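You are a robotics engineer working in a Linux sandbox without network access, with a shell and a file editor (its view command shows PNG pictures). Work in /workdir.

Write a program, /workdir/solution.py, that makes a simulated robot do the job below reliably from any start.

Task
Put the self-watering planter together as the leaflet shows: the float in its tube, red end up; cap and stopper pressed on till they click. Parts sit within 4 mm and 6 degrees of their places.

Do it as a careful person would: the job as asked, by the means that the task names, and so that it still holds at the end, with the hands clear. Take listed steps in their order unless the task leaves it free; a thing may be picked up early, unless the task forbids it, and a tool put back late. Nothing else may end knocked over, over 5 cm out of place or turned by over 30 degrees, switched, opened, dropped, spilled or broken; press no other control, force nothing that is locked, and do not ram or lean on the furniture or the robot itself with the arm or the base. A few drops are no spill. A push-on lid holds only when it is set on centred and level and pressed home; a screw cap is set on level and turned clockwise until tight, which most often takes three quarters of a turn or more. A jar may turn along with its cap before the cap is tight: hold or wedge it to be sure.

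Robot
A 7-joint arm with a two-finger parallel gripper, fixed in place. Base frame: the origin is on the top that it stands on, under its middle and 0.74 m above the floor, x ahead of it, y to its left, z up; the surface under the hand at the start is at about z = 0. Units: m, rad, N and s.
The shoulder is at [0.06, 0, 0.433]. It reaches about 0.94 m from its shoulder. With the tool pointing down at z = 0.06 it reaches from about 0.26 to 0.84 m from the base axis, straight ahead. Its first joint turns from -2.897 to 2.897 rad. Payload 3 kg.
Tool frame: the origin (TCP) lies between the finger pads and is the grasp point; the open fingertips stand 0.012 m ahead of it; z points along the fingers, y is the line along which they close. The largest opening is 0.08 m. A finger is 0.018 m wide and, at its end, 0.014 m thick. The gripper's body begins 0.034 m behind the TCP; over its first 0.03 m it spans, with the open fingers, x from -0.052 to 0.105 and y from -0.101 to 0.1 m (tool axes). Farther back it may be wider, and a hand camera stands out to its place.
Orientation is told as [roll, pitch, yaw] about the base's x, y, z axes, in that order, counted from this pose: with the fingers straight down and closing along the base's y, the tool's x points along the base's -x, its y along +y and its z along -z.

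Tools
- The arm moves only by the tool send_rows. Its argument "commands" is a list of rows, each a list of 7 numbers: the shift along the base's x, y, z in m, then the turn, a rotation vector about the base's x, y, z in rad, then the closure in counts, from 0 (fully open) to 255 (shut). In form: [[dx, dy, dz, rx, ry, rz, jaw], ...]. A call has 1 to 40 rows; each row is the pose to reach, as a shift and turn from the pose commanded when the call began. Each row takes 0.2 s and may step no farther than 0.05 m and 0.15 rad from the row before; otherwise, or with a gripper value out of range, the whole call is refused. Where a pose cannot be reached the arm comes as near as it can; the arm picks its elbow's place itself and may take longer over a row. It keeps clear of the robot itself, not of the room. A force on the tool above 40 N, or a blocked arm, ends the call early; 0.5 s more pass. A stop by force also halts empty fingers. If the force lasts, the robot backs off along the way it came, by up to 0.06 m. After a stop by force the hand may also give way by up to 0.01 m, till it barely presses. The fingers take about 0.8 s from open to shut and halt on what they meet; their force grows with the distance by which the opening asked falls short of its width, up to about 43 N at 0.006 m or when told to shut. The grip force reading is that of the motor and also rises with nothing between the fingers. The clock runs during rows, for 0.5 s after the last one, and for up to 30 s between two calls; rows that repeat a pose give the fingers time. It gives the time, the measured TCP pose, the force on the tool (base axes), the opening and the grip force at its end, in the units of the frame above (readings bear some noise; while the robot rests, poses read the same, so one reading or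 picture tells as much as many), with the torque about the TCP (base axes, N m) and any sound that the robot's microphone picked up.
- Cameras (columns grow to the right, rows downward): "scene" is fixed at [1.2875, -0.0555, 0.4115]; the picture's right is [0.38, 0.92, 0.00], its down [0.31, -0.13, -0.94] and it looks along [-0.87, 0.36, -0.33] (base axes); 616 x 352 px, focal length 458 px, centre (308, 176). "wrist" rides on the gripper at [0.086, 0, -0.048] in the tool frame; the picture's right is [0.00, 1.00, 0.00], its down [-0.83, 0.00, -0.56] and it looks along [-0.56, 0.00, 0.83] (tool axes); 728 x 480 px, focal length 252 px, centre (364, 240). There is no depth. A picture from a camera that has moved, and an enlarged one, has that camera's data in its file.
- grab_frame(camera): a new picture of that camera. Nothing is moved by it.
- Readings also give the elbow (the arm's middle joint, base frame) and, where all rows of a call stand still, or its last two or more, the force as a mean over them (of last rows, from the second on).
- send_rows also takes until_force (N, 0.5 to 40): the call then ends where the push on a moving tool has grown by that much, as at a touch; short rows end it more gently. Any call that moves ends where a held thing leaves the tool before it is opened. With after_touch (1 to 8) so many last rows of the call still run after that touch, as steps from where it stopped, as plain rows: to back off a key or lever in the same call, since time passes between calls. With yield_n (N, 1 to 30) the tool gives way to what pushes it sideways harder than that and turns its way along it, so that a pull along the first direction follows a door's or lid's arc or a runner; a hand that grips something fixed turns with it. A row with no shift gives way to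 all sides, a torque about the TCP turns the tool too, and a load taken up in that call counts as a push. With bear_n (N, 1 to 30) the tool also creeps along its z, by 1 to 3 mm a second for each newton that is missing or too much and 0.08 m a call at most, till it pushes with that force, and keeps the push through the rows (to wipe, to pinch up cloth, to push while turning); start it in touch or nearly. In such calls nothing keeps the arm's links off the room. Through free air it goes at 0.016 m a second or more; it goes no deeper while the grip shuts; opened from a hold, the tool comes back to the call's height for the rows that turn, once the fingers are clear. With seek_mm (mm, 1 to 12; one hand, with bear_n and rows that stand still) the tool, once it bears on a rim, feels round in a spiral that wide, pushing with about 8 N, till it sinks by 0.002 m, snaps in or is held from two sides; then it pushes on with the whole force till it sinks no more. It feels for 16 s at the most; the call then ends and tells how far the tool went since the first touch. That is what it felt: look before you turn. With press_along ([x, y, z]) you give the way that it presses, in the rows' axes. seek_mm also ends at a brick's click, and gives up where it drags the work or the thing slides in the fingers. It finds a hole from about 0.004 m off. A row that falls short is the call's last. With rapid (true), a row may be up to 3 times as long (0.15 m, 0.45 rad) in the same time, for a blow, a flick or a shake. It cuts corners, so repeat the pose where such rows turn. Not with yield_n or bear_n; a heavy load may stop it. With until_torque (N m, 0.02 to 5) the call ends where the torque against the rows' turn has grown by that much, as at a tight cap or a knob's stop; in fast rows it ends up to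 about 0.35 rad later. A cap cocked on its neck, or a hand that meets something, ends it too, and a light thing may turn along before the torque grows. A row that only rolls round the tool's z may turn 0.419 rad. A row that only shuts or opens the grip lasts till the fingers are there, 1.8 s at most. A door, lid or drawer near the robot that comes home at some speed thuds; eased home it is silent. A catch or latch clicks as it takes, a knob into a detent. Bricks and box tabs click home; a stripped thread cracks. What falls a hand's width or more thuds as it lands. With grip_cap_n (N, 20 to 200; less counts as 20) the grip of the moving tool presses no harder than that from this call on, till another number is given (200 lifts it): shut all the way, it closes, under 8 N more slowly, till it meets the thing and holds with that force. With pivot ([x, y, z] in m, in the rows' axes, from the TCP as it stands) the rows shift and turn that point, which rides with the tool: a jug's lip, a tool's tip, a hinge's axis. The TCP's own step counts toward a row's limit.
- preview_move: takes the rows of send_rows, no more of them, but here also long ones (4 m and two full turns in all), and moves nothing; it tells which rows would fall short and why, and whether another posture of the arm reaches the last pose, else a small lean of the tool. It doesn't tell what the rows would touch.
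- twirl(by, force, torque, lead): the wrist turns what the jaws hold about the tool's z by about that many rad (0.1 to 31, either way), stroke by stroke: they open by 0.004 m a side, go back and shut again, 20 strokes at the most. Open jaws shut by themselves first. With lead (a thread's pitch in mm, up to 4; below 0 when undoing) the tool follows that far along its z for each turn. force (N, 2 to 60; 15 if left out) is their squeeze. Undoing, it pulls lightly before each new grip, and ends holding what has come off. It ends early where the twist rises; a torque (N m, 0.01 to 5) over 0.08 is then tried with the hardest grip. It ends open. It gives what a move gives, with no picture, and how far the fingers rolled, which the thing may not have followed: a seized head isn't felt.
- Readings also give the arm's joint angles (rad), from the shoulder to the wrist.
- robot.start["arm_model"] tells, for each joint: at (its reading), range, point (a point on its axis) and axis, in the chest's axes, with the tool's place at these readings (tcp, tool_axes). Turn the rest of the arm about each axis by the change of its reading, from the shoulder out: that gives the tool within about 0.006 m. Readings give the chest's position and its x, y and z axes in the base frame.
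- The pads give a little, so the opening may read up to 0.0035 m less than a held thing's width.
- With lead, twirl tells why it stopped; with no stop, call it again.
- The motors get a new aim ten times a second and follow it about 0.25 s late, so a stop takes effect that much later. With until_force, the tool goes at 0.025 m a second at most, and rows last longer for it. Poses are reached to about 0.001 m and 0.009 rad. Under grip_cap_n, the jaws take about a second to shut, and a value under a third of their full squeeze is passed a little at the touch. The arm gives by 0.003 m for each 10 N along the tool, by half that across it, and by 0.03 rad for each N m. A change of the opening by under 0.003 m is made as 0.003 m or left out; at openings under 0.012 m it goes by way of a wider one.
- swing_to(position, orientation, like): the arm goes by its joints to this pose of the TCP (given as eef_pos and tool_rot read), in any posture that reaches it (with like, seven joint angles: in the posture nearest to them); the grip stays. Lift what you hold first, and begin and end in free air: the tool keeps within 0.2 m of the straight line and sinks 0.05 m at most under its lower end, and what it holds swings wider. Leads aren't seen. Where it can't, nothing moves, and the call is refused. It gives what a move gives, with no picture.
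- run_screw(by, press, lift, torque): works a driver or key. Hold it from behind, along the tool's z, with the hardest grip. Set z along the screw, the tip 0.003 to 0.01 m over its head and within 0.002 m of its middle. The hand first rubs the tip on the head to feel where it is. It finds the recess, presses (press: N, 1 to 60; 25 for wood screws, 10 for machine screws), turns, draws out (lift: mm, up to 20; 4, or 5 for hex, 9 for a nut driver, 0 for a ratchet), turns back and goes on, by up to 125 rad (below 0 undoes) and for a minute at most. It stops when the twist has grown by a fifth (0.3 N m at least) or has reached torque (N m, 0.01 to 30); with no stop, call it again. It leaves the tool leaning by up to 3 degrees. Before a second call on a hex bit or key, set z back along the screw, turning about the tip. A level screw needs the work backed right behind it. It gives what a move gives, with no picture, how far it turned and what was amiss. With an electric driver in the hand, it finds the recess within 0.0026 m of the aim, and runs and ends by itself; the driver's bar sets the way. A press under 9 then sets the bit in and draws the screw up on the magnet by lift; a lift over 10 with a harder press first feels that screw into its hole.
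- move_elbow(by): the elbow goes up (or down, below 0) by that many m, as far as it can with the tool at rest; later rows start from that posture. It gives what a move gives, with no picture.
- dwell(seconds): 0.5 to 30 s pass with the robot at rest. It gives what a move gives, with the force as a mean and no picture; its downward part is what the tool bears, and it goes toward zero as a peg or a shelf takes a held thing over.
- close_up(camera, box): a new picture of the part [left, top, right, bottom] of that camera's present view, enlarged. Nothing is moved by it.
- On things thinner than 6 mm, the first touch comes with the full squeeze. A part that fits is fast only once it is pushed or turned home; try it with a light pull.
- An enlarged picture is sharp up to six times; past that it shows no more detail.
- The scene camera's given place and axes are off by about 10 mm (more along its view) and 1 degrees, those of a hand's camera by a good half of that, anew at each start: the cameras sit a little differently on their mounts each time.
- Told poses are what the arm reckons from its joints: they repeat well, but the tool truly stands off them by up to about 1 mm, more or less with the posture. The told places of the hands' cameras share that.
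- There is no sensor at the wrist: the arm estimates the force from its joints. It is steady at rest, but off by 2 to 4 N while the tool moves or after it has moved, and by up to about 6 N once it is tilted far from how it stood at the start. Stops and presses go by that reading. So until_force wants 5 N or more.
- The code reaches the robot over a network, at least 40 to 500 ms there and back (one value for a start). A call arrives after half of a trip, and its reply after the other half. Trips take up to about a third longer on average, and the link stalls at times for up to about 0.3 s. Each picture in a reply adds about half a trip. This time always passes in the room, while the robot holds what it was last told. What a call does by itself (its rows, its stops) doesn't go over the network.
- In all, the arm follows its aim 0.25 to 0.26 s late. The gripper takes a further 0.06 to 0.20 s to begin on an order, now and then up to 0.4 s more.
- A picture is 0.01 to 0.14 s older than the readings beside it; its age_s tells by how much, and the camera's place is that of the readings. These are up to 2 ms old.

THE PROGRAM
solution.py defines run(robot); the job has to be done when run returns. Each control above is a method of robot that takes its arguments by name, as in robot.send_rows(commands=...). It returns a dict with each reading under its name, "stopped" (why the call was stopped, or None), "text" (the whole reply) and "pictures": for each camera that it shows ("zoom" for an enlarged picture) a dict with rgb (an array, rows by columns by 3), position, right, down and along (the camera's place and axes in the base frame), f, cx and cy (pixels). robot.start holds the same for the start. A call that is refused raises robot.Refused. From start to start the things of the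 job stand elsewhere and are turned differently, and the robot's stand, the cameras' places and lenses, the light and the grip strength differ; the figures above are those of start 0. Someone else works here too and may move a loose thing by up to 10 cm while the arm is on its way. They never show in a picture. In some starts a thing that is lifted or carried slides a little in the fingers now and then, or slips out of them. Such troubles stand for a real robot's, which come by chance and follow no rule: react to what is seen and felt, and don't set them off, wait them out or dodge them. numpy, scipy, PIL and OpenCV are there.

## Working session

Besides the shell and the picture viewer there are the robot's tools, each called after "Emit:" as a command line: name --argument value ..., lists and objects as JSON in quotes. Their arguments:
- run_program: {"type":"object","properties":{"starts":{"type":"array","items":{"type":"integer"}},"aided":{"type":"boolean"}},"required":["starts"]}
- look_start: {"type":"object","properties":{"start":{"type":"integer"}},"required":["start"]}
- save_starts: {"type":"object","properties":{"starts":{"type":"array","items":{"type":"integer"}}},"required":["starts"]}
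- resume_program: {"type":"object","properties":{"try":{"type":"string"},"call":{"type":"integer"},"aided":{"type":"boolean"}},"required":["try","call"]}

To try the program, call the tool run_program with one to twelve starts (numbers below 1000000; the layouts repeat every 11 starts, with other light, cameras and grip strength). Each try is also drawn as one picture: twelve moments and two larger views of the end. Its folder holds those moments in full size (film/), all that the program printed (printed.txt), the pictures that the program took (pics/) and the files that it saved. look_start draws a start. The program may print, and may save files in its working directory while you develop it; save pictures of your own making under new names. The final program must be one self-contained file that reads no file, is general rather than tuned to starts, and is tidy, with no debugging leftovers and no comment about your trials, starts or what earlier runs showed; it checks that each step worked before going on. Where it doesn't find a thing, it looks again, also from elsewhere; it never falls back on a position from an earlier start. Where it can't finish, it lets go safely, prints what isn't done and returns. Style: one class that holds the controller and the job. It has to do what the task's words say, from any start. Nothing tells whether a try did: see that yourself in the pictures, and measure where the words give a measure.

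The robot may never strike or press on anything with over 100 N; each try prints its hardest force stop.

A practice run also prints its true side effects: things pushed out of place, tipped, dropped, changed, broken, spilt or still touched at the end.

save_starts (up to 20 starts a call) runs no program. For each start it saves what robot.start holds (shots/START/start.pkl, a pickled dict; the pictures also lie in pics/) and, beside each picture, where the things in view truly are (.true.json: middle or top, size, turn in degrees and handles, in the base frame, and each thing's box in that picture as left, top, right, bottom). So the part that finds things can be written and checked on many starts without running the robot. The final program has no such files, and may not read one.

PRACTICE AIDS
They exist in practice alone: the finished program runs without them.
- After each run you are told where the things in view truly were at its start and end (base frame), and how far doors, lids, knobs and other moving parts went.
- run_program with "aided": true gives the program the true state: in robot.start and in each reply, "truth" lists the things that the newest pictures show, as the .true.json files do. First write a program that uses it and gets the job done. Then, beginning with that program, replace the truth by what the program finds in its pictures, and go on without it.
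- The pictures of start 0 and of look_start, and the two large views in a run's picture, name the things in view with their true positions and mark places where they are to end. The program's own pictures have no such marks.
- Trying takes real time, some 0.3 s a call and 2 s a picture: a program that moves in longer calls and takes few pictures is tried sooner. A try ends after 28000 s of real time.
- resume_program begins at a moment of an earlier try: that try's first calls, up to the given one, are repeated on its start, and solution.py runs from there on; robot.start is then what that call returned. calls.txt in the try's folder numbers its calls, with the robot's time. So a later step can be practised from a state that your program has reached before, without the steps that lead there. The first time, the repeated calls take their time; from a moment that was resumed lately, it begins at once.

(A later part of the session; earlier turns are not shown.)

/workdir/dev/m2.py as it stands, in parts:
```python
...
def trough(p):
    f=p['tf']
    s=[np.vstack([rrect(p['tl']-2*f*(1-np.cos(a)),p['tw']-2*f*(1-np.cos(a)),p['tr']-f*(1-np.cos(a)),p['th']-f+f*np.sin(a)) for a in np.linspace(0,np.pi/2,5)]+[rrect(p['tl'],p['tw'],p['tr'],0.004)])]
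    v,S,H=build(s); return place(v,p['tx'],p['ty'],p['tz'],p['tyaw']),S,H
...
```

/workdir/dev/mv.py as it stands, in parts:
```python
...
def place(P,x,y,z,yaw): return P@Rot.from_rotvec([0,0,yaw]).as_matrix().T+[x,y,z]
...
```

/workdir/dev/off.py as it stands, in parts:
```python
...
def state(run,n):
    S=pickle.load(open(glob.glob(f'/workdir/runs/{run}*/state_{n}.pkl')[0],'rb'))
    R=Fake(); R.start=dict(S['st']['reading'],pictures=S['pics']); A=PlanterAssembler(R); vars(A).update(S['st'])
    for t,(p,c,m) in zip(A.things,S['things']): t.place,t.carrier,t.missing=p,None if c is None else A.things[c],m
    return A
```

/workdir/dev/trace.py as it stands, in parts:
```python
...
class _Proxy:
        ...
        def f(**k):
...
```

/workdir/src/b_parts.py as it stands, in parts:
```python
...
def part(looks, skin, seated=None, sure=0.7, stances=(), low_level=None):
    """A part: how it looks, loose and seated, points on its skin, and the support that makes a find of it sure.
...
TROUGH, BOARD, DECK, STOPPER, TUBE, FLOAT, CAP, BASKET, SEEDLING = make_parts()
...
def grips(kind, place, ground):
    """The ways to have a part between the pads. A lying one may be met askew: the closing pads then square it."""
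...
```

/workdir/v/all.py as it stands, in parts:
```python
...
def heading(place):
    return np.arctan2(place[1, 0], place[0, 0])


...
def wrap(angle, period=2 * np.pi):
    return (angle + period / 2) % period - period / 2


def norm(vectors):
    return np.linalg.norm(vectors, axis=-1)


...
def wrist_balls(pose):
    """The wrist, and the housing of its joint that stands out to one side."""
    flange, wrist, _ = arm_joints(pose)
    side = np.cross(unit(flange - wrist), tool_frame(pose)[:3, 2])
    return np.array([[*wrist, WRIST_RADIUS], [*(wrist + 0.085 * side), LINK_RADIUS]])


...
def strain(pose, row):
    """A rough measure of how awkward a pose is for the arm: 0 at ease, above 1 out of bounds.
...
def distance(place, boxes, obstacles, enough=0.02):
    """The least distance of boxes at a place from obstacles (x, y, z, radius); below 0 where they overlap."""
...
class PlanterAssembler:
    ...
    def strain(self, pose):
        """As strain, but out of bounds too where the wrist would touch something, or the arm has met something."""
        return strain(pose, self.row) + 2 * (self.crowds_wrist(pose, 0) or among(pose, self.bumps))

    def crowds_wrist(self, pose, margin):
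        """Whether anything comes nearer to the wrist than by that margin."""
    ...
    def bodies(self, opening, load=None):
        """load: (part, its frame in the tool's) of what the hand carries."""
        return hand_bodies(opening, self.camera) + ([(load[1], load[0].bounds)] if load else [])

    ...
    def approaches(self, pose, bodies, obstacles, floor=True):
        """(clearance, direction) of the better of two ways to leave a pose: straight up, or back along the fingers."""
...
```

```bash
cd /workdir/dev; cat > t63.py <<'E'
from off import *
import lib
for run in ('080_start319','078_start308','080_start317'):
    n=sorted(int(f.split('_')[-1][:-4]) for f in glob.glob(f'/workdir/runs/{run}/state_*'))[-1]
    A=state(run,n); s=[t for t in A.things if t.part is SEEDLING and not t.carrier][0]
    print(run,s.place[:3,3].round(3),round(heading(s.place),2),'trough',A.trough.place[:3,3].round(3),'row',A.row[:3,3].round(3),round(heading(A.row),3), 'bumps',len(A.bumps))
    obstacles=A.obstacles([], s.place[:3,3])
    for h in grips(SEEDLING,s.place,.009):
        st=strain(h.pose,A.row)
        if st<1.3:
            w=wrist_balls(h.pose)
            dd=[(t.part.name,round(1e3*distance(t.place,t.part.bounds,w,.06))) for t in A.things if not t.missing and distance(t.place,t.part.bounds,w,.06)<0.01]
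            cl=[round(1e3*(norm(A.clutter-b[:3]).min(initial=b[2])-b[3])) for b in w]
            print('  ',h.pose.round(3),round(st,2),A.crowds_wrist(h.pose,0),dd,cl,[round(1e3*A.approaches(h.pose,A.bodies(h.span+sp),obstacles)[0],1) for sp in (.018,.009)])
E
python3 t63.py; grep -n "def grips" -A45 ../src/b_parts.py
```

```text
080_start319 [0.838 0.314 0.009] -0.0 trough [ 0.442  0.321 -0.   ] row [0.734 0.28  0.   ] -0.012 bumps 0
   [0.836 0.315 0.065 2.487 0.8   0.   ] 1.27 False [] [87, 26] [np.float64(-7.9), np.float64(-7.9)]
   [0.836 0.315 0.065 2.618 0.8   0.   ] 1.05 True [('trough', 1), ('deck', -3), ('cap', 7), ('tube', 8)] [91, 28] [np.float64(-6.5), np.float64(-6.5)]
   [0.836 0.315 0.065 2.749 0.8   0.   ] 0.87 True [('trough', -7), ('deck', -13), ('cap', -9), ('float', 4), ('tube', -7)] [89, 34] [np.float64(-4.5), np.float64(-4.5)]
   [0.835 0.314 0.065 2.88  0.8   0.   ] 0.73 True [('trough', -11), ('deck', -19), ('cap', -21), ('float', -8), ('tube', -19)] [82, 42] [np.float64(-2.3), np.float64(-2.3)]
   [0.835 0.314 0.065 3.01  0.8   0.   ] 0.63 True [('trough', -13), ('deck', -21), ('cap', -29), ('float', -16), ('tube', -27)] [75, 51] [np.float64(-0.3), np.float64(-0.3)]
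   [0.835 0.314 0.065 3.141 0.8   0.   ] 0.58 True [('trough', -12), ('deck', -20), ('cap', -33), ('float', -20), ('tube', -32)] [68, 52] [np.float64(1.9), np.float64(1.9)]
   [0.835 0.314 0.065 3.272 0.8   0.   ] 0.55 True [('trough', -8), ('deck', -16), ('cap', -34), ('float', -19), ('tube', -32)] [62, 56] [np.float64(-0.3), np.float64(-0.3)]
   [ 0.835  0.313  0.065  3.403  0.8   -0.   ] 0.54 True [('trough', 0), ('deck', -8), ('cap', -30), ('float', -13), ('tube', -27)] [57, 64] [np.float64(-2.3), np.float64(-2.3)]
   [0.836 0.313 0.065 3.534 0.8   0.   ] 0.54 True [('deck', 5), ('cap', -20), ('float', -2), ('tube', -16)] [56, 77] [np.float64(-4.5), np.float64(-4.5)]
   [0.836 0.313 0.065 3.665 0.8   0.   ] 0.54 True [('cap', -5), ('tube', -1)] [58, 92] [np.float64(-6.5), np.float64(-6.5)]
   [0.836 0.313 0.065 3.796 0.8   0.   ] 0.59 False [] [62, 109] [np.float64(-7.9), np.float64(-7.9)]
   [0.836 0.312 0.065 3.927 0.8   0.   ] 0.87 False [] [69, 126] [np.float64(-7.5), np.float64(-7.5)]
   [0.836 0.312 0.065 4.058 0.8   0.   ] 1.15 False [] [76, 140] [np.float64(-7.9), np.float64(-7.9)]
   [ 0.837  0.312  0.065 -1.964  0.8    0.   ] 1.14 False [] [90, 165] [np.float64(-7.7), np.float64(-7.7)]
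   [ 0.837  0.312  0.065 -1.833  0.8    0.   ] 1.08 False [] [97, 174] [np.float64(-7.9), np.float64(-7.9)]
   [0.836 0.315 0.065 2.487 0.87  0.   ] 1.28 False [('trough', 1), ('deck', 1)] [76, 16] [np.float64(-7.9), np.float64(-7.9)]
   [0.836 0.315 0.065 2.618 0.87  0.   ] 1.05 True [('trough', -13), ('deck', -16), ('cap', 2), ('tube', 3)] [80, 21] [np.float64(-5.6), np.float64(-5.6)]
   [0.835 0.315 0.065 2.749 0.87  0.   ] 0.86 True [('trough', -22), ('deck', -28), ('cap', -14), ('float', -4), ('board', 6), ('tube', -14)] [79, 29] [np.float64(-3.5), np.float64(-3.5)]
   [0.835 0.314 0.065 2.88  0.87  0.   ] 0.72 True [('trough', -27), ('deck', -33), ('cap', -27), ('float', -17), ('board', 2), ('tube', -26)] [71, 37] [np.float64(-1.2), np.float64(-1.2)]
   [0.835 0.314 0.065 3.01  0.87  0.   ] 0.62 True [('trough', -29), ('deck', -35), ('cap', -35), ('float', -25), ('board', 0), ('tube', -34), ('basket', 7), ('seedling', 10)] [63, 35] [np.float64(1.0), np.float64(1.0)]
   [0.835 0.314 0.065 3.141 0.87  0.   ] 0.58 True [('trough', -29), ('deck', -35), ('cap', -39), ('float', -29), ('board', 0), ('tube', -38), ('basket', 5), ('seedling', 9)] [55, 35] [np.float64(3.2), np.float64(3.2)]
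   [0.835 0.314 0.065 3.272 0.87  0.   ] 0.56 True [('trough', -25), ('deck', -32), ('cap', -40), ('float', -29), ('board', 4), ('tube', -38), ('basket', 6)] [48, 39] [np.float64(1.0), np.float64(1.0)]
   [0.835 0.313 0.065 3.403 0.87  0.   ] 0.57 True [('trough', -17), ('deck', -24), ('cap', -38), ('float', -25), ('board', 8), ('tube', -36)] [43, 48] [np.float64(-1.2), np.float64(-1.2)]
   [0.835 0.313 0.065 3.534 0.87  0.   ] 0.57 True [('trough', -2), ('deck', -11), ('cap', -31), ('float', -15), ('board', 6), ('tube', -28)] [41, 62] [np.float64(-3.5), np.float64(-3.5)]
   [0.836 0.313 0.065 3.665 0.87  0.   ] 0.57 True [('trough', 9), ('deck', 7), ('cap', -16), ('float', 2), ('board', 8), ('tube', -13)] [43, 80] [np.float64(-5.6), np.float64(-5.6)]
   [0.836 0.313 0.065 3.796 0.87  0.   ] 0.59 False [('cap', 5), ('tube', 8)] [49, 100] [np.float64(-7.9), np.float64(-7.9)]
   [0.836 0.312 0.065 3.927 0.87  0.   ] 0.88 False [] [56, 118] [np.float64(-7.4), np.float64(-7.4)]
   [0.836 0.312 0.065 4.058 0.87  0.   ] 1.17 False [] [64, 134] [np.float64(-7.4), np.float64(-7.4)]
   [ 0.837  0.312  0.065 -1.964  0.87   0.   ] 1.12 False [] [80, 159] [np.float64(-7.6), np.float64(-7.6)]
   [ 0.837  0.312  0.065 -1.833  0.87   0.   ] 1.07 False [] [87, 169] [np.float64(-7.6), np.float64(-7.6)]
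   [0.836 0.315 0.065 2.487 0.73  0.   ] 1.28 False [] [99, 38] [np.float64(-7.4), np.float64(-7.4)]
   [ 0.836  0.315  0.065  2.618  0.73  -0.   ] 1.07 False [] [102, 38] [np.float64(-7.2), np.float64(-7.2)]
   [0.836 0.315 0.065 2.749 0.73  0.   ] 0.89 False [('trough', 9), ('deck', 2), ('cap', 0), ('tube', 3)] [100, 42] [np.float64(-5.3), np.float64(-5.3)]
   [0.836 0.314 0.065 2.88  0.73  0.   ] 0.76 True [('trough', 5), ('deck', -3), ('cap', -11), ('float', 5), ('tube', -8)] [93, 48] [np.float64(-3.3), np.float64(-3.3)]
   [0.836 0.314 0.065 3.01  0.73  0.   ] 0.66 True [('trough', 4), ('deck', -5), ('cap', -19), ('float', -2), ('tube', -16)] [86, 55] [np.float64(-1.3), np.float64(-1.3)]
   [0.836 0.314 0.065 3.141 0.73  0.   ] 0.6 True [('trough', 5), ('deck', -4), ('cap', -22), ('float', -6), ('tube', -19)] [80, 63] [np.float64(0.7), np.float64(0.7)]
   [0.836 0.314 0.065 3.272 0.73  0.   ] 0.56 True [('trough', 9), ('deck', 1), ('cap', -22), ('float', -4), ('tube', -19)] [75, 72] [np.float64(-1.3), np.float64(-1.3)]
   [0.836 0.313 0.065 3.403 0.73  0.   ] 0.54 True [('deck', 8), ('cap', -16), ('float', 2), ('tube', -13)] [72, 81] [np.float64(-3.3), np.float64(-3.3)]
   [0.836 0.313 0.065 3.534 0.73  0.   ] 0.54 True [('cap', -6), ('tube', -2)] [71, 91] [np.float64(-5.3), np.float64(-5.3)]
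   [0.836 0.313 0.065 3.665 0.73  0.   ] 0.54 False [('cap', 8)] [72, 105] [np.float64(-7.2), np.float64(-7.2)]
   [0.836 0.313 0.065 3.796 0.73  0.   ] 0.58 False [] [76, 119] [np.float64(-7.4), np.float64(-7.4)]
   [0.836 0.312 0.065 3.927 0.73  0.   ] 0.86 False [] [81, 133] [np.float64(-8.0), np.float64(-8.0)]
   [0.836 0.312 0.065 4.058 0.73  0.   ] 1.14 False [] [87, 147] [np.float64(-7.4), np.float64(-7.4)]
   [ 0.837  0.312  0.065 -1.964  0.73   0.   ] 1.16 False [] [101, 170] [np.float64(-7.9), np.float64(-7.9)]
   [ 0.837  0.312  0.065 -1.833  0.73   0.   ] 1.09 False [] [107, 180] [np.float64(-7.9), np.float64(-7.9)]
   [0.836 0.315 0.067 2.487 0.66  0.   ] 1.28 False [] [113, 53] [np.float64(-8.0), np.float64(-8.0)]
   [0.836 0.315 0.067 2.618 0.66  0.   ] 1.09 False [] [114, 52] [np.float64(-6.2), np.float64(-6.2)]
   [0.836 0.315 0.067 2.749 0.66  0.   ] 0.92 False [] [112, 54] [np.float64(-4.4), np.float64(-4.4)]
   [0.836 0.314 0.067 2.88  0.66  0.   ] 0.79 False [('cap', 3), ('tube', 6)] [106, 58] [np.float64(-2.5), np.float64(-2.5)]
   [0.836 0.314 0.067 3.01  0.66  0.   ] 0.69 True [('cap', -4), ('tube', 0)] [100, 64] [np.float64(-0.7), np.float64(-0.7)]
   [0.836 0.314 0.067 3.141 0.66  0.   ] 0.62 True [('cap', -6), ('tube', -3)] [95, 71] [np.float64(1.2), np.float64(1.2)]
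   [0.836 0.314 0.067 3.272 0.66  0.   ] 0.58 True [('cap', -5), ('tube', -1)] [90, 80] [np.float64(-0.7), np.float64(-0.7)]
   [0.836 0.313 0.067 3.403 0.66  0.   ] 0.56 False [('cap', 0), ('tube', 4)] [87, 90] [np.float64(-2.5), np.float64(-2.5)]
   [0.836 0.313 0.067 3.534 0.66  0.   ] 0.55 False [('cap', 10)] [87, 102] [np.float64(-4.4), np.float64(-4.4)]
   [0.836 0.313 0.067 3.665 0.66  0.   ] 0.56 False [] [88, 116] [np.float64(-6.2), np.float64(-6.2)]
   [0.836 0.313 0.067 3.796 0.66  0.   ] 0.58 False [] [91, 131] [np.float64(-8.0), np.float64(-8.0)]
   [0.836 0.313 0.067 3.927 0.66  0.   ] 0.85 False [] [95, 143] [np.float64(-7.9), np.float64(-7.9)]
   [0.836 0.312 0.067 4.058 0.66  0.   ] 1.12 False [] [101, 156] [np.float64(-8.0), np.float64(-8.0)]
   [ 0.837  0.312  0.067 -1.964  0.66   0.   ] 1.18 False [] [113, 177] [np.float64(-7.5), np.float64(-7.5)]
   [ 0.837  0.312  0.067 -1.833  0.66   0.   ] 1.11 False [] [119, 186] [np.float64(-7.6), np.float64(-7.6)]
078_start308 [0.839 0.313 0.009] -0.0 trough [0.445 0.281 0.   ] row [0.737 0.279 0.   ] -0.011 bumps 0
   [0.837 0.314 0.065 2.482 0.8   0.   ] 1.3 False [] [103, 44] [np.float64(-7.9), np.float64(-7.9)]
   [0.837 0.314 0.065 2.613 0.8   0.   ] 1.07 False [] [96, 51] [np.float64(-6.5), np.float64(-6.5)]
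   [0.837 0.314 0.065 2.744 0.8   0.   ] 0.89 False [('trough', 2), ('deck', 1), ('cap', 9)] [90, 56] [np.float64(-4.5), np.float64(-4.5)]
   [0.837 0.313 0.065 2.875 0.8   0.   ] 0.75 True [('trough', -8), ('deck', -10), ('cap', 0), ('tube', 1)] [82, 53] [np.float64(-2.3), np.float64(-2.3)]
   [0.837 0.313 0.065 3.006 0.8   0.   ] 0.65 True [('trough', -12), ('deck', -17), ('cap', -9), ('float', 1), ('tube', -10)] [75, 51] [np.float64(-0.3), np.float64(-0.3)]
   [0.837 0.313 0.065 3.137 0.8   0.   ] 0.59 True [('trough', -12), ('deck', -18), ('cap', -17), ('float', -5), ('tube', -17)] [68, 52] [np.float64(1.9), np.float64(1.9)]
   [0.837 0.312 0.065 3.268 0.8   0.   ] 0.57 True [('trough', -8), ('deck', -15), ('cap', -21), ('float', -8), ('tube', -20)] [62, 56] [np.float64(-0.3), np.float64(-0.3)]
   [0.837 0.312 0.065 3.399 0.8   0.   ] 0.56 True [('trough', 0), ('deck', -7), ('cap', -20), ('float', -6), ('tube', -19)] [57, 64] [np.float64(-2.3), np.float64(-2.3)]
   [0.837 0.312 0.065 3.53  0.8   0.   ] 0.56 True [('trough', 7), ('deck', 4), ('cap', -14), ('float', 2), ('tube', -13)] [56, 77] [np.float64(-4.5), np.float64(-4.5)]
   [0.837 0.312 0.065 3.66  0.8   0.   ] 0.56 True [('deck', 9), ('cap', -2), ('tube', 0)] [58, 92] [np.float64(-6.5), np.float64(-6.5)]
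   [ 0.837  0.311  0.065  3.791  0.8   -0.   ] 0.58 False [] [62, 109] [np.float64(-7.9), np.float64(-7.9)]
   [ 0.838  0.311  0.065  3.922  0.8   -0.   ] 0.87 False [] [69, 125] [np.float64(-7.5), np.float64(-7.5)]
   [0.838 0.311 0.065 4.053 0.8   0.   ] 1.15 False [] [76, 140] [np.float64(-7.9), np.float64(-7.9)]
   [ 0.838  0.311  0.065 -1.968  0.8    0.   ] 1.14 False [] [90, 165] [np.float64(-7.7), np.float64(-7.7)]
   [ 0.839  0.311  0.065 -1.837  0.8    0.   ] 1.09 False [] [97, 174] [np.float64(-7.9), np.float64(-7.9)]
   [0.837 0.314 0.065 2.613 0.87  0.   ] 1.07 False [('trough', 2), ('deck', 5)] [86, 41] [np.float64(-5.6), np.float64(-5.6)]
   [0.837 0.314 0.065 2.744 0.87  0.   ] 0.88 True [('trough', -13), ('deck', -12), ('cap', -1), ('board', 6), ('tube', 0)] [79, 40] [np.float64(-3.5), np.float64(-3.5)]
   [0.837 0.313 0.065 2.875 0.87  0.   ] 0.73 True [('trough', -24), ('deck', -25), ('cap', -11), ('float', 4), ('board', 2), ('tube', -9)] [72, 37] [np.float64(-1.2), np.float64(-1.2)]
   [0.837 0.313 0.065 3.006 0.87  0.   ] 0.64 True [('trough', -29), ('deck', -32), ('cap', -16), ('float', -8), ('board', 0), ('tube', -17)] [64, 35] [np.float64(1.0), np.float64(1.0)]
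   [0.837 0.313 0.065 3.137 0.87  0.   ] 0.6 True [('trough', -29), ('deck', -34), ('cap', -24), ('float', -15), ('board', 0), ('tube', -25)] [55, 35] [np.float64(3.2), np.float64(3.2)]
   [0.837 0.312 0.065 3.268 0.87  0.   ] 0.58 True [('trough', -26), ('deck', -31), ('cap', -28), ('float', -19), ('board', 4), ('tube', -28)] [48, 39] [np.float64(1.0), np.float64(1.0)]
   [0.837 0.312 0.065 3.399 0.87  0.   ] 0.58 True [('trough', -17), ('deck', -23), ('cap', -29), ('float', -18), ('board', 8), ('tube', -29)] [43, 48] [np.float64(-1.2), np.float64(-1.2)]
   [0.837 0.312 0.065 3.53  0.87  0.   ] 0.59 True [('trough', -7), ('deck', -10), ('cap', -25), ('float', -11), ('board', 6), ('tube', -25)] [41, 62] [np.float64(-3.5), np.float64(-3.5)]
   [0.837 0.312 0.065 3.66  0.87  0.   ] 0.58 True [('trough', -3), ('deck', -5), ('cap', -14), ('float', 3), ('board', 8), ('tube', -12)] [43, 80] [np.float64(-5.6), np.float64(-5.6)]
   [0.837 0.311 0.065 3.791 0.87  0.   ] 0.59 False [('trough', 6), ('deck', 5), ('cap', 4), ('tube', 6)] [49, 99] [np.float64(-7.9), np.float64(-7.9)]
   [0.837 0.311 0.065 3.922 0.87  0.   ] 0.88 False [] [56, 118] [np.float64(-7.4), np.float64(-7.4)]
   [0.838 0.311 0.065 4.053 0.87  0.   ] 1.16 False [] [64, 134] [np.float64(-7.4), np.float64(-7.4)]
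   [ 0.838  0.311  0.065 -1.968  0.87   0.   ] 1.12 False [] [80, 159] [np.float64(-7.6), np.float64(-7.6)]
   [ 0.838  0.31   0.065 -1.837  0.87   0.   ] 1.09 False [] [87, 168] [np.float64(-7.6), np.float64(-7.6)]
   [0.837 0.314 0.065 2.482 0.73  0.   ] 1.3 False [] [113, 53] [np.float64(-7.4), np.float64(-7.4)]
   [0.837 0.314 0.065 2.613 0.73  0.   ] 1.09 False [] [106, 58] [np.float64(-7.2), np.float64(-7.2)]
   [0.837 0.313 0.065 2.744 0.73  0.   ] 0.91 False [] [100, 65] [np.float64(-5.3), np.float64(-5.3)]
   [0.837 0.313 0.065 2.875 0.73  0.   ] 0.78 False [('trough', 9), ('deck', 6)] [93, 68] [np.float64(-3.3), np.float64(-3.3)]
   [0.837 0.313 0.065 3.006 0.73  0.   ] 0.68 True [('trough', 5), ('deck', 0), ('cap', 0), ('tube', 1)] [87, 68] [np.float64(-1.3), np.float64(-1.3)]
   [0.837 0.313 0.065 3.137 0.73  0.   ] 0.61 True [('trough', 5), ('deck', -1), ('cap', -6), ('float', 8), ('tube', -6)] [80, 69] [np.float64(0.7), np.float64(0.7)]
   [0.837 0.312 0.065 3.268 0.73  0.   ] 0.58 True [('trough', 9), ('deck', 2), ('cap', -9), ('float', 6), ('tube', -8)] [75, 73] [np.float64(-1.3), np.float64(-1.3)]
   [0.837 0.312 0.065 3.399 0.73  0.   ] 0.56 True [('deck', 10), ('cap', -7), ('float', 9), ('tube', -5)] [72, 80] [np.float64(-3.3), np.float64(-3.3)]
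   [0.837 0.312 0.065 3.53  0.73  0.   ] 0.55 True [('cap', -1), ('tube', 1)] [71, 91] [np.float64(-5.3), np.float64(-5.3)]
   [0.837 0.312 0.065 3.66  0.73  0.   ] 0.56 False [] [72, 104] [np.float64(-7.2), np.float64(-7.2)]
   [0.837 0.311 0.065 3.791 0.73  0.   ] 0.58 False [] [76, 119] [np.float64(-7.4), np.float64(-7.4)]
   [ 0.838  0.311  0.065  3.922  0.73  -0.   ] 0.85 False [] [81, 133] [np.float64(-8.0), np.float64(-8.0)]
   [0.838 0.311 0.065 4.053 0.73  0.   ] 1.13 False [] [87, 147] [np.float64(-7.4), np.float64(-7.4)]
   [ 0.838  0.311  0.065 -1.968  0.73   0.   ] 1.16 False [] [100, 170] [np.float64(-7.9), np.float64(-7.9)]
   [ 0.839  0.311  0.065 -1.837  0.73   0.   ] 1.11 False [] [107, 179] [np.float64(-7.9), np.float64(-7.9)]
   [0.837 0.314 0.067 2.613 0.66  0.   ] 1.11 False [] [118, 68] [np.float64(-6.2), np.float64(-6.2)]
   [0.837 0.313 0.067 2.744 0.66  0.   ] 0.94 False [] [112, 73] [np.float64(-4.4), np.float64(-4.4)]
   [0.837 0.313 0.067 2.875 0.66  0.   ] 0.81 False [] [106, 80] [np.float64(-2.5), np.float64(-2.5)]
   [0.837 0.313 0.067 3.006 0.66  0.   ] 0.71 False [] [100, 86] [np.float64(-0.7), np.float64(-0.7)]
   [0.837 0.313 0.067 3.137 0.66  0.   ] 0.64 False [('cap', 8), ('tube', 10)] [95, 87] [np.float64(1.2), np.float64(1.2)]
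   [0.837 0.312 0.067 3.268 0.66  0.   ] 0.6 False [('cap', 7), ('tube', 9)] [90, 91] [np.float64(-0.7), np.float64(-0.7)]
   [0.837 0.312 0.067 3.399 0.66  0.   ] 0.57 False [('cap', 9)] [87, 98] [np.float64(-2.5), np.float64(-2.5)]
   [0.837 0.312 0.067 3.53  0.66  0.   ] 0.57 False [] [87, 107] [np.float64(-4.4), np.float64(-4.4)]
   [0.837 0.312 0.067 3.66  0.66  0.   ] 0.57 False [] [88, 118] [np.float64(-6.2), np.float64(-6.2)]
   [0.838 0.312 0.067 3.791 0.66  0.   ] 0.6 False [] [91, 131] [np.float64(-8.0), np.float64(-8.0)]
   [0.838 0.311 0.067 3.922 0.66  0.   ] 0.84 False [] [95, 143] [np.float64(-7.9), np.float64(-7.9)]
   [0.838 0.311 0.067 4.053 0.66  0.   ] 1.11 False [] [100, 155] [np.float64(-8.0), np.float64(-8.0)]
   [ 0.838  0.311  0.067 -1.968  0.66   0.   ] 1.18 False [] [112, 177] [np.float64(-7.5), np.float64(-7.5)]
   [ 0.839  0.311  0.067 -1.837  0.66   0.   ] 1.12 False [] [119, 186] [np.float64(-7.6), np.float64(-7.6)]
080_start317 [0.837 0.314 0.009] -0.01 trough [ 0.407  0.262 -0.   ] row [0.735 0.28  0.   ] -0.002 bumps 0
   [0.835 0.316 0.065 2.474 0.8   0.   ] 1.29 False [] [94, 35] [np.float64(-7.9), np.float64(-7.9)]
   [0.835 0.315 0.065 2.604 0.8   0.   ] 1.06 False [] [97, 38] [np.float64(-6.5), np.float64(-6.5)]
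   [0.835 0.315 0.065 2.735 0.8   0.   ] 0.88 False [] [90, 45] [np.float64(-4.5), np.float64(-4.5)]
   [0.835 0.315 0.065 2.866 0.8   0.   ] 0.73 False [] [83, 53] [np.float64(-2.3), np.float64(-2.3)]
   [0.835 0.315 0.065 2.997 0.8   0.   ] 0.63 False [] [76, 51] [np.float64(-0.3), np.float64(-0.3)]
   [0.835 0.314 0.065 3.128 0.8   0.   ] 0.57 False [] [69, 52] [np.float64(1.9), np.float64(1.9)]
   [0.835 0.314 0.065 3.259 0.8   0.   ] 0.54 False [] [62, 56] [np.float64(-0.3), np.float64(-0.3)]
   [0.835 0.314 0.065 3.39  0.8   0.   ] 0.53 False [] [58, 63] [np.float64(-2.3), np.float64(-2.3)]
   [0.835 0.314 0.065 3.521 0.8   0.   ] 0.53 False [] [56, 75] [np.float64(-4.5), np.float64(-4.5)]
   [ 0.835  0.313  0.065  3.652  0.8   -0.   ] 0.53 False [] [57, 91] [np.float64(-6.5), np.float64(-6.5)]
   [0.835 0.313 0.065 3.783 0.8   0.   ] 0.55 False [] [62, 107] [np.float64(-7.9), np.float64(-7.9)]
   [ 0.835  0.313  0.065  3.913  0.8   -0.   ] 0.84 False [] [68, 124] [np.float64(-7.5), np.float64(-7.5)]
   [ 0.835  0.313  0.065  4.044  0.8   -0.   ] 1.12 False [] [75, 139] [np.float64(-7.9), np.float64(-7.9)]
   [ 0.836  0.312  0.065 -1.977  0.8   -0.   ] 1.16 False [] [90, 164] [np.float64(-7.7), np.float64(-7.7)]
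   [ 0.836  0.312  0.065 -1.846  0.8    0.   ] 1.05 False [] [97, 173] [np.float64(-7.9), np.float64(-7.9)]
   [ 0.837  0.312  0.065 -1.715  0.8   -0.   ] 1.27 False [] [103, 182] [np.float64(-7.8), np.float64(-7.8)]
   [0.835 0.315 0.065 2.604 0.87  0.   ] 1.06 False [] [87, 32] [np.float64(-5.6), np.float64(-5.6)]
   [0.835 0.315 0.065 2.735 0.87  0.   ] 0.87 False [('board', 6)] [80, 41] [np.float64(-3.5), np.float64(-3.5)]
   [0.835 0.315 0.065 2.866 0.87  0.   ] 0.72 False [('trough', 10), ('board', 2)] [72, 37] [np.float64(-1.2), np.float64(-1.2)]
   [0.835 0.315 0.065 2.997 0.87  0.   ] 0.62 True [('trough', 4), ('deck', 4), ('board', 0)] [64, 35] [np.float64(1.0), np.float64(1.0)]
   [0.835 0.314 0.065 3.128 0.87  0.   ] 0.57 True [('trough', 2), ('deck', 2), ('cap', 9), ('board', 0), ('tube', 9)] [56, 35] [np.float64(3.2), np.float64(3.2)]
   [0.835 0.314 0.065 3.259 0.87  0.   ] 0.56 False [('trough', 3), ('deck', 3), ('cap', 6), ('board', 3), ('tube', 6)] [49, 38] [np.float64(1.0), np.float64(1.0)]
   [0.835 0.314 0.065 3.39  0.87  0.   ] 0.56 False [('trough', 9), ('deck', 7), ('cap', 5), ('board', 8), ('tube', 6)] [43, 47] [np.float64(-1.2), np.float64(-1.2)]
   [0.835 0.313 0.065 3.521 0.87  0.   ] 0.56 False [('cap', 8), ('board', 6), ('tube', 10)] [41, 60] [np.float64(-3.5), np.float64(-3.5)]
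   [ 0.835  0.313  0.065  3.652  0.87  -0.   ] 0.56 False [('board', 8)] [43, 78] [np.float64(-5.6), np.float64(-5.6)]
   [0.835 0.313 0.065 3.783 0.87  0.   ] 0.56 False [] [48, 97] [np.float64(-7.9), np.float64(-7.9)]
   [ 0.835  0.313  0.065  3.913  0.87  -0.   ] 0.85 False [] [56, 116] [np.float64(-7.4), np.float64(-7.4)]
   [ 0.835  0.313  0.065  4.044  0.87  -0.   ] 1.14 False [] [64, 132] [np.float64(-7.4), np.float64(-7.4)]
   [ 0.836  0.312  0.065 -1.977  0.87  -0.   ] 1.15 False [] [79, 158] [np.float64(-7.6), np.float64(-7.6)]
   [ 0.836  0.312  0.065 -1.846  0.87  -0.   ] 1.04 False [] [86, 168] [np.float64(-7.6), np.float64(-7.6)]
   [ 0.837  0.312  0.065 -1.715  0.87  -0.   ] 1.28 False [] [93, 176] [np.float64(-7.9), np.float64(-7.9)]
   [0.835 0.316 0.065 2.474 0.73  0.   ] 1.29 False [] [105, 45] [np.float64(-7.4), np.float64(-7.4)]
   [0.835 0.315 0.065 2.604 0.73  0.   ] 1.08 False [] [107, 46] [np.float64(-7.2), np.float64(-7.2)]
   [0.835 0.315 0.065 2.735 0.73  0.   ] 0.9 False [] [100, 51] [np.float64(-5.3), np.float64(-5.3)]
   [0.835 0.315 0.065 2.866 0.73  0.   ] 0.76 False [] [94, 57] [np.float64(-3.3), np.float64(-3.3)]
   [0.835 0.315 0.065 2.997 0.73  0.   ] 0.66 False [] [87, 65] [np.float64(-1.3), np.float64(-1.3)]
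   [0.835 0.314 0.065 3.128 0.73  0.   ] 0.59 False [] [81, 69] [np.float64(0.7), np.float64(0.7)]
   [0.835 0.314 0.065 3.259 0.73  0.   ] 0.55 False [] [76, 73] [np.float64(-1.3), np.float64(-1.3)]
   [0.835 0.314 0.065 3.39  0.73  0.   ] 0.54 False [] [72, 80] [np.float64(-3.3), np.float64(-3.3)]
   [0.835 0.314 0.065 3.521 0.73  0.   ] 0.53 False [] [71, 90] [np.float64(-5.3), np.float64(-5.3)]
   [ 0.835  0.313  0.065  3.652  0.73  -0.   ] 0.53 False [] [72, 103] [np.float64(-7.2), np.float64(-7.2)]
   [ 0.835  0.313  0.065  3.783  0.73  -0.   ] 0.55 False [] [75, 117] [np.float64(-7.4), np.float64(-7.4)]
   [ 0.835  0.313  0.065  3.913  0.73  -0.   ] 0.83 False [] [80, 132] [np.float64(-8.0), np.float64(-8.0)]
   [0.836 0.313 0.065 4.044 0.73  0.   ] 1.11 False [] [87, 146] [np.float64(-7.4), np.float64(-7.4)]
   [ 0.836  0.312  0.065 -1.977  0.73  -0.   ] 1.19 False [] [100, 169] [np.float64(-7.9), np.float64(-7.9)]
   [ 0.836  0.312  0.065 -1.846  0.73  -0.   ] 1.06 False [] [106, 179] [np.float64(-7.9), np.float64(-7.9)]
   [ 0.837  0.312  0.065 -1.715  0.73  -0.   ] 1.28 False [] [113, 187] [np.float64(-7.8), np.float64(-7.8)]
   [0.835 0.315 0.067 2.474 0.66  0.   ] 1.3 False [] [119, 58] [np.float64(-8.0), np.float64(-8.0)]
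   [0.835 0.315 0.067 2.604 0.66  0.   ] 1.1 False [] [119, 58] [np.float64(-6.2), np.float64(-6.2)]
   [0.835 0.315 0.067 2.735 0.66  0.   ] 0.93 False [] [112, 61] [np.float64(-4.4), np.float64(-4.4)]
   [0.835 0.315 0.067 2.866 0.66  0.   ] 0.79 False [] [106, 65] [np.float64(-2.5), np.float64(-2.5)]
   [0.835 0.315 0.067 2.997 0.66  0.   ] 0.69 False [] [100, 72] [np.float64(-0.7), np.float64(-0.7)]
   [0.835 0.314 0.067 3.128 0.66  0.   ] 0.62 False [] [95, 79] [np.float64(1.2), np.float64(1.2)]
   [0.835 0.314 0.067 3.259 0.66  0.   ] 0.57 False [] [91, 87] [np.float64(-0.7), np.float64(-0.7)]
   [0.835 0.314 0.067 3.39  0.66  0.   ] 0.55 False [] [88, 97] [np.float64(-2.5), np.float64(-2.5)]
   [0.835 0.314 0.067 3.521 0.66  0.   ] 0.54 False [] [87, 106] [np.float64(-4.4), np.float64(-4.4)]
   [0.835 0.313 0.067 3.652 0.66  0.   ] 0.55 False [] [88, 117] [np.float64(-6.2), np.float64(-6.2)]
   [0.835 0.313 0.067 3.783 0.66  0.   ] 0.57 False [] [90, 129] [np.float64(-8.0), np.float64(-8.0)]
   [ 0.836  0.313  0.067  3.913  0.66  -0.   ] 0.82 False [] [95, 142] [np.float64(-7.9), np.float64(-7.9)]
   [0.836 0.313 0.067 4.044 0.66  0.   ] 1.09 False [] [100, 154] [np.float64(-8.0), np.float64(-8.0)]
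   [ 0.836  0.313  0.067 -1.977  0.66   0.   ] 1.21 False [] [112, 176] [np.float64(-7.5), np.float64(-7.5)]
   [ 0.836  0.313  0.067 -1.846  0.66  -0.   ] 1.08 False [] [118, 185] [np.float64(-7.6), np.float64(-7.6)]
   [ 0.837  0.313  0.067 -1.715  0.66  -0.   ] 1.28 False [] [124, 194] [np.float64(-8.0), np.float64(-8.0)]
166:def grips_across(kind, place):
167-    """(cost, tool frame, the part's frame, width) of the ways to take a part by its sides."""
168-    spins, stances = [(0, spin) for spin in np.arange(48) * np.pi / 24], kind.stances
169-    erect = not (kind.symmetry or 0.3 < tilt(place) < 2.8)
170-    if tilt(place) > 0.3:
171-        levels = enumerate(filter(None, (kind.stances[0][2], kind.low_level)))
172-        stances = [(0.6 * abs(lean) + rank, lean, level)
173-                   for rank, level in levels for lean in np.arange(-3.1, 3.15, 0.1)]
174-        if tilt(place) < 2.8:
175-            spins = [(5 * abs(roll), np.arctan2(place[2, 1], place[2, 0]) + side + roll)
176-                     for side in (0, np.pi) for roll in (0, 0.3, -0.3)]
177-    for (cost, lean, level), (extra, spin) in itertools.product(stances, spins):
178-        height = level + max(0.012 * np.cos(lean) + 0.009 * abs(np.sin(lean)), 0.006)
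179-        spun = place @ upright(0, 0, 0, spin)
180-        tool = spun @ tool_frame(np.array([0.003 * (kind is SEEDLING) * np.sin(lean), 0, height, 0, lean, 0]))
181-        yield cost + extra, tool, spun if erect else canonical(kind, place), girth(kind, level)
182-
183-
184:def grips_along(kind, place):
185-    """The same for taking a short part that lies on its side by its ends."""
186-    radius, length = kind.skin.max(0)[[0, 2]]
187-    spun = canonical(kind, place)
188-    for side, lean in itertools.product((1, -1), np.arange(-0.3, 0.8, 0.15)) if length < 0.05 else ():
189-        above = frame((radius / 2, 0, length / 2), np.array([[0, 0, 1], [-side, 0, 0], [0, -side, 0]]))
190-        yield 3 + abs(lean), spun @ above @ tool_frame(np.array([0, 0, 0, 0, lean, 0])), spun, length
191-
192-
193:def grips(kind, place, ground):
194-    """The ways to have a part between the pads. A lying one may be met askew: the closing pads then square it."""
195-    lying = 1.1 < tilt(place) < 2.0
196-    for cost, tool, held, width in [*grips_across(kind, place), *(grips_along(kind, place) if lying else ())]:
197-        rise = max(0, ground + 0.002 - apply(tool, corners(finger_boxes(width + 0.009)[:2]))[:, 2].min())
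198-        if tool[2, 2] > -0.6 or rise > abs(tool[2, :3]) @ [0.009, 0, 0.012] - 0.003:
199-            continue
200-        tool[:3, 3] += rise * (UP - tool[2, 1] * tool[:3, 1]) / (1 - tool[2, 1] ** 2)
201-        for skew in (0, 0.2, -0.2, 0.4, -0.4) if lying and (abs(tool[2, 1]) < 0.1 or cost >= 3) else (0,):
202-            pose = pose_of(frame(tool[:3, 3], turn(skew * UP) @ tool[:3, :3]))
203-            yield SimpleNamespace(cost=cost + 15 * skew ** 2, pose=pose, grasp=np.linalg.inv(tool) @ held, width=width,
204-                                  span=width / np.cos(skew) + 0.021 * abs(np.tan(skew)))
205-
206-
207-def shoving(kind, place, way, ground, angles):
208-    """The pose in which the shut hand, turned by these angles, stands just behind a thing to push it that way."""
209-    skin, tips = apply(place, kind.skin), apply(tool_frame(np.r_[0, 0, 0, angles]), corners(finger_boxes(0)[:4]))
210-    middle, height = skin.mean(0), ground + 0.0025 - tips[:, 2].min()
211-    lane = (skin - middle)[abs((skin - middle) @ np.cross(UP, way)) < 0.025]
212-    tips = tips[tips[:, 2] + height < max(skin[:, 2].max(), ground + 0.015)]
213-    foot = tips[tips[:, 2] + height < ground + 0.012].mean(0)
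214-    back = ((tips - foot) @ way).max() - (lane @ way).min() + 0.006
215-    return np.r_[(middle - foot - back * way)[:2], height, angles]
216-
217-
218-def rolling(kind, place, way, back, angles):
219-    """The same for fingertips that stand just over the thing, that far behind its ridge, to roll it along."""
220-    body = apply(place, kind.solids[0][0])
221-    tips = apply(tool_frame(np.r_[0, 0, 0, angles]), corners(finger_boxes(0)[:2]))
222-    foot = tips[tips[:, 2] < tips[:, 2].min() + 0.002].mean(0)
223-    return np.r_[(body.mean(0) - foot - back * way)[:2], body[:, 2].max() + 0.003 - tips[:, 2].min(), angles]
224-
225-
226-FINGERTIPS = np.vstack([np.linspace(*edge, 40) for block in finger_boxes(0.08)[:2]
227-                        for edge in itertools.combinations(corners(block[None]), 2) if np.equal(*edge).sum() == 2])
228-
229-
230-def hooked(x, y, *angles):
231-    """The pose in which the open hand, turned by these angles, dips one fingertip into a hole of the lying deck."""
232-    points = apply(tool_frame(np.r_[0, 0, 0, angles]), FINGERTIPS)
233-    low = points[:, 2].min()
234-    dipped = points[points[:, 2] < low + 0.004, :2]
235-    return np.r_[[x, y] - (dipped.min(0) + dipped.max(0)) / 2, 0.0012 - low, angles]
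236-
237-
238-def climbs(pose, way):
```

```bash
cd /workdir/dev; cat > t64.py <<'E'
from off import *
run='080_start319'
n=sorted(int(f.split('_')[-1][:-4]) for f in glob.glob(f'/workdir/runs/{run}/state_*'))[-1]
A=state(run,n); s=[t for t in A.things if t.part is SEEDLING and not t.carrier][0]
obstacles=A.obstacles([], s.place[:3,3])
for lean in (0.66,0.62,0.58,0.54,0.5,0.45):
  for level in (0.043,0.044,0.045,0.046,0.047):
    SEEDLING.stances=((0,lean,level),)
    o=[]
    for h in grips(SEEDLING,s.place,.009):
        if abs(wrap(h.pose[3]-np.pi))<.05:
            w=wrist_balls(h.pose)
            dd=min(distance(t.place,t.part.bounds,w,.12) for t in A.things if not t.missing)
            print(lean,level,'strain %.2f'%strain(h.pose,A.row),'wrist %.0f'%(dd*1e3),'own',[float(round(1e3*A.approaches(h.pose,A.bodies(h.span+sp),obstacles)[0],1)) for sp in (.018,.009)])
E
python3 t64.py; sed -n 795,835p ../src/d_job.py
```

```text
0.66 0.043 strain 0.62 wrist -6 own [1.2, 1.2]
0.66 0.044 strain 0.61 wrist -6 own [1.9, 1.7]
0.66 0.045 strain 0.61 wrist -5 own [2.4, 1.4]
0.66 0.046 strain 0.60 wrist -4 own [1.9, 1.3]
0.66 0.047 strain 0.60 wrist -4 own [1.2, 0.7]
0.62 0.043 strain 0.65 wrist 3 own [0.6, 0.6]
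0.62 0.044 strain 0.65 wrist 4 own [1.4, 1.2]
0.62 0.045 strain 0.64 wrist 4 own [1.3, 1.0]
0.62 0.046 strain 0.63 wrist 5 own [0.9, 0.4]
0.62 0.047 strain 0.63 wrist 6 own [0.6, -0.2]
0.58 0.043 strain 0.69 wrist 13 own [0.2, 0.2]
0.58 0.044 strain 0.69 wrist 14 own [1.0, 0.2]
0.58 0.045 strain 0.68 wrist 14 own [0.8, -0.3]
0.58 0.046 strain 0.67 wrist 15 own [0.6, -0.7]
0.58 0.047 strain 0.67 wrist 16 own [0.1, -0.9]
0.54 0.043 strain 0.74 wrist 23 own [-0.3, -0.3]
0.54 0.044 strain 0.73 wrist 23 own [0.6, -0.7]
0.54 0.045 strain 0.73 wrist 24 own [-0.2, -0.7]
0.54 0.046 strain 0.72 wrist 25 own [0.5, -0.7]
0.54 0.047 strain 0.72 wrist 26 own [0.0, -0.9]
0.5 0.043 strain 0.79 wrist 33 own [-0.7, -0.7]
0.5 0.044 strain 0.79 wrist 33 own [0.2, -0.5]
0.5 0.045 strain 0.78 wrist 34 own [-0.2, -0.7]
0.5 0.046 strain 0.78 wrist 35 own [-0.2, -0.7]
0.5 0.047 strain 0.77 wrist 35 own [-0.4, -1.2]
0.45 0.043 strain 0.87 wrist 45 own [-1.1, -1.1]
0.45 0.044 strain 0.86 wrist 46 own [-0.2, -0.8]
0.45 0.045 strain 0.86 wrist 46 own [-0.2, -1.7]
0.45 0.046 strain 0.85 wrist 47 own [-0.2, -2.4]
0.45 0.047 strain 0.85 wrist 48 own [-0.4, -2.8]
    def uncovered(self, view):
        """The view, knowing what the load and the things built into the deck hide of it."""
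        covers = [(item.place, item.part.bounds) for item in self.things if item.carrier and item is not self.deck]
        return screened(view, covers + ([(self.load_place(), self.held.part.bounds)] if self.held else []))

    def shift_assembly(self, base, place):
        """Puts a thing at a new place, along with all that is built into it."""
        change = place @ np.linalg.inv(base.place)
        for item in self.things:
            if item.carrier is base:
                self.shift_assembly(item, change @ item.place)
        base.place = place

    def sight_planter(self, view):
        """False where a view tells that the planter was moved; once the deck is in, its place is refined as well."""
        view, trough = self.uncovered(view), self.trough.place
        if not self.deck.carrier:
            share, fit = outline(view, TROUGH, trough).share, align([view], TROUGH, trough, (0.002, 0.002, 0, 0, 0, 0))
            return share < 0.15 or contrast(view, TROUGH, trough)[0] > 0.12 or support(view, TROUGH, fit) > 0.5 * share
        place = align([view], DECK.seated, self.deck.place, (0.004, 0.004, 0, 0, 0, 0.02))
        line = outline(view, DECK.seated, place)
        seen = len(line.points) > 20 and support(view, DECK.seated, place) > 0.35 * min(1, line.share / 0.6)
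        if seen and self.pose[4] > -0.55:
            self.shift_assembly(self.deck, place)
        return seen or support(view, TROUGH, align([view], TROUGH, trough, (0.002, 0.002, 0, 0, 0, 0.01))) > 0.4

    def sight_load(self, view):
        """Measures how the held thing lies: it may slide and swing between the pads, and turn about its own axis.

        Seen end on, the float's head hides how it swings.
        """
        kind, tool, place = self.held.part, tool_frame(self.pose), self.load_place()
        forward = np.cross(tool[:3, 1], place[:3, 2])
        pivot = frame(tool[:3, 3], np.stack([forward, np.cross(place[:3, 2], forward), place[:3, 2]], 1))
        swings = (0,) if kind is FLOAT and abs(unit((tool - view.eye)[:3, 3]) @ place[:3, 2]) > 0.94 else (0, -0.2, 0.2)
        give = (0.001, 0.0004, 0.002, 0, 0.03 * any(swings), 0.03 * bool(kind.symmetry))
        starts = [(0, place, 0.003), (0.08, place, 0.012)] + [
            (0.1 + 0.15 * abs(swing), nudged(place, pivot, np.array([0, 0, -slide, 0, swing, 0])), 0.006)
            for slide, swing in itertools.product((0, 0.008, 0.016), swings)]
        fits = [(doubt, align([view], kind, start, give, reach, pivot)) for doubt, start, reach in starts]
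        self.grasp = np.linalg.inv(tool) @ max(fits, key=lambda fit: support(view, kind, fit[1]) - fit[0])[1]
```

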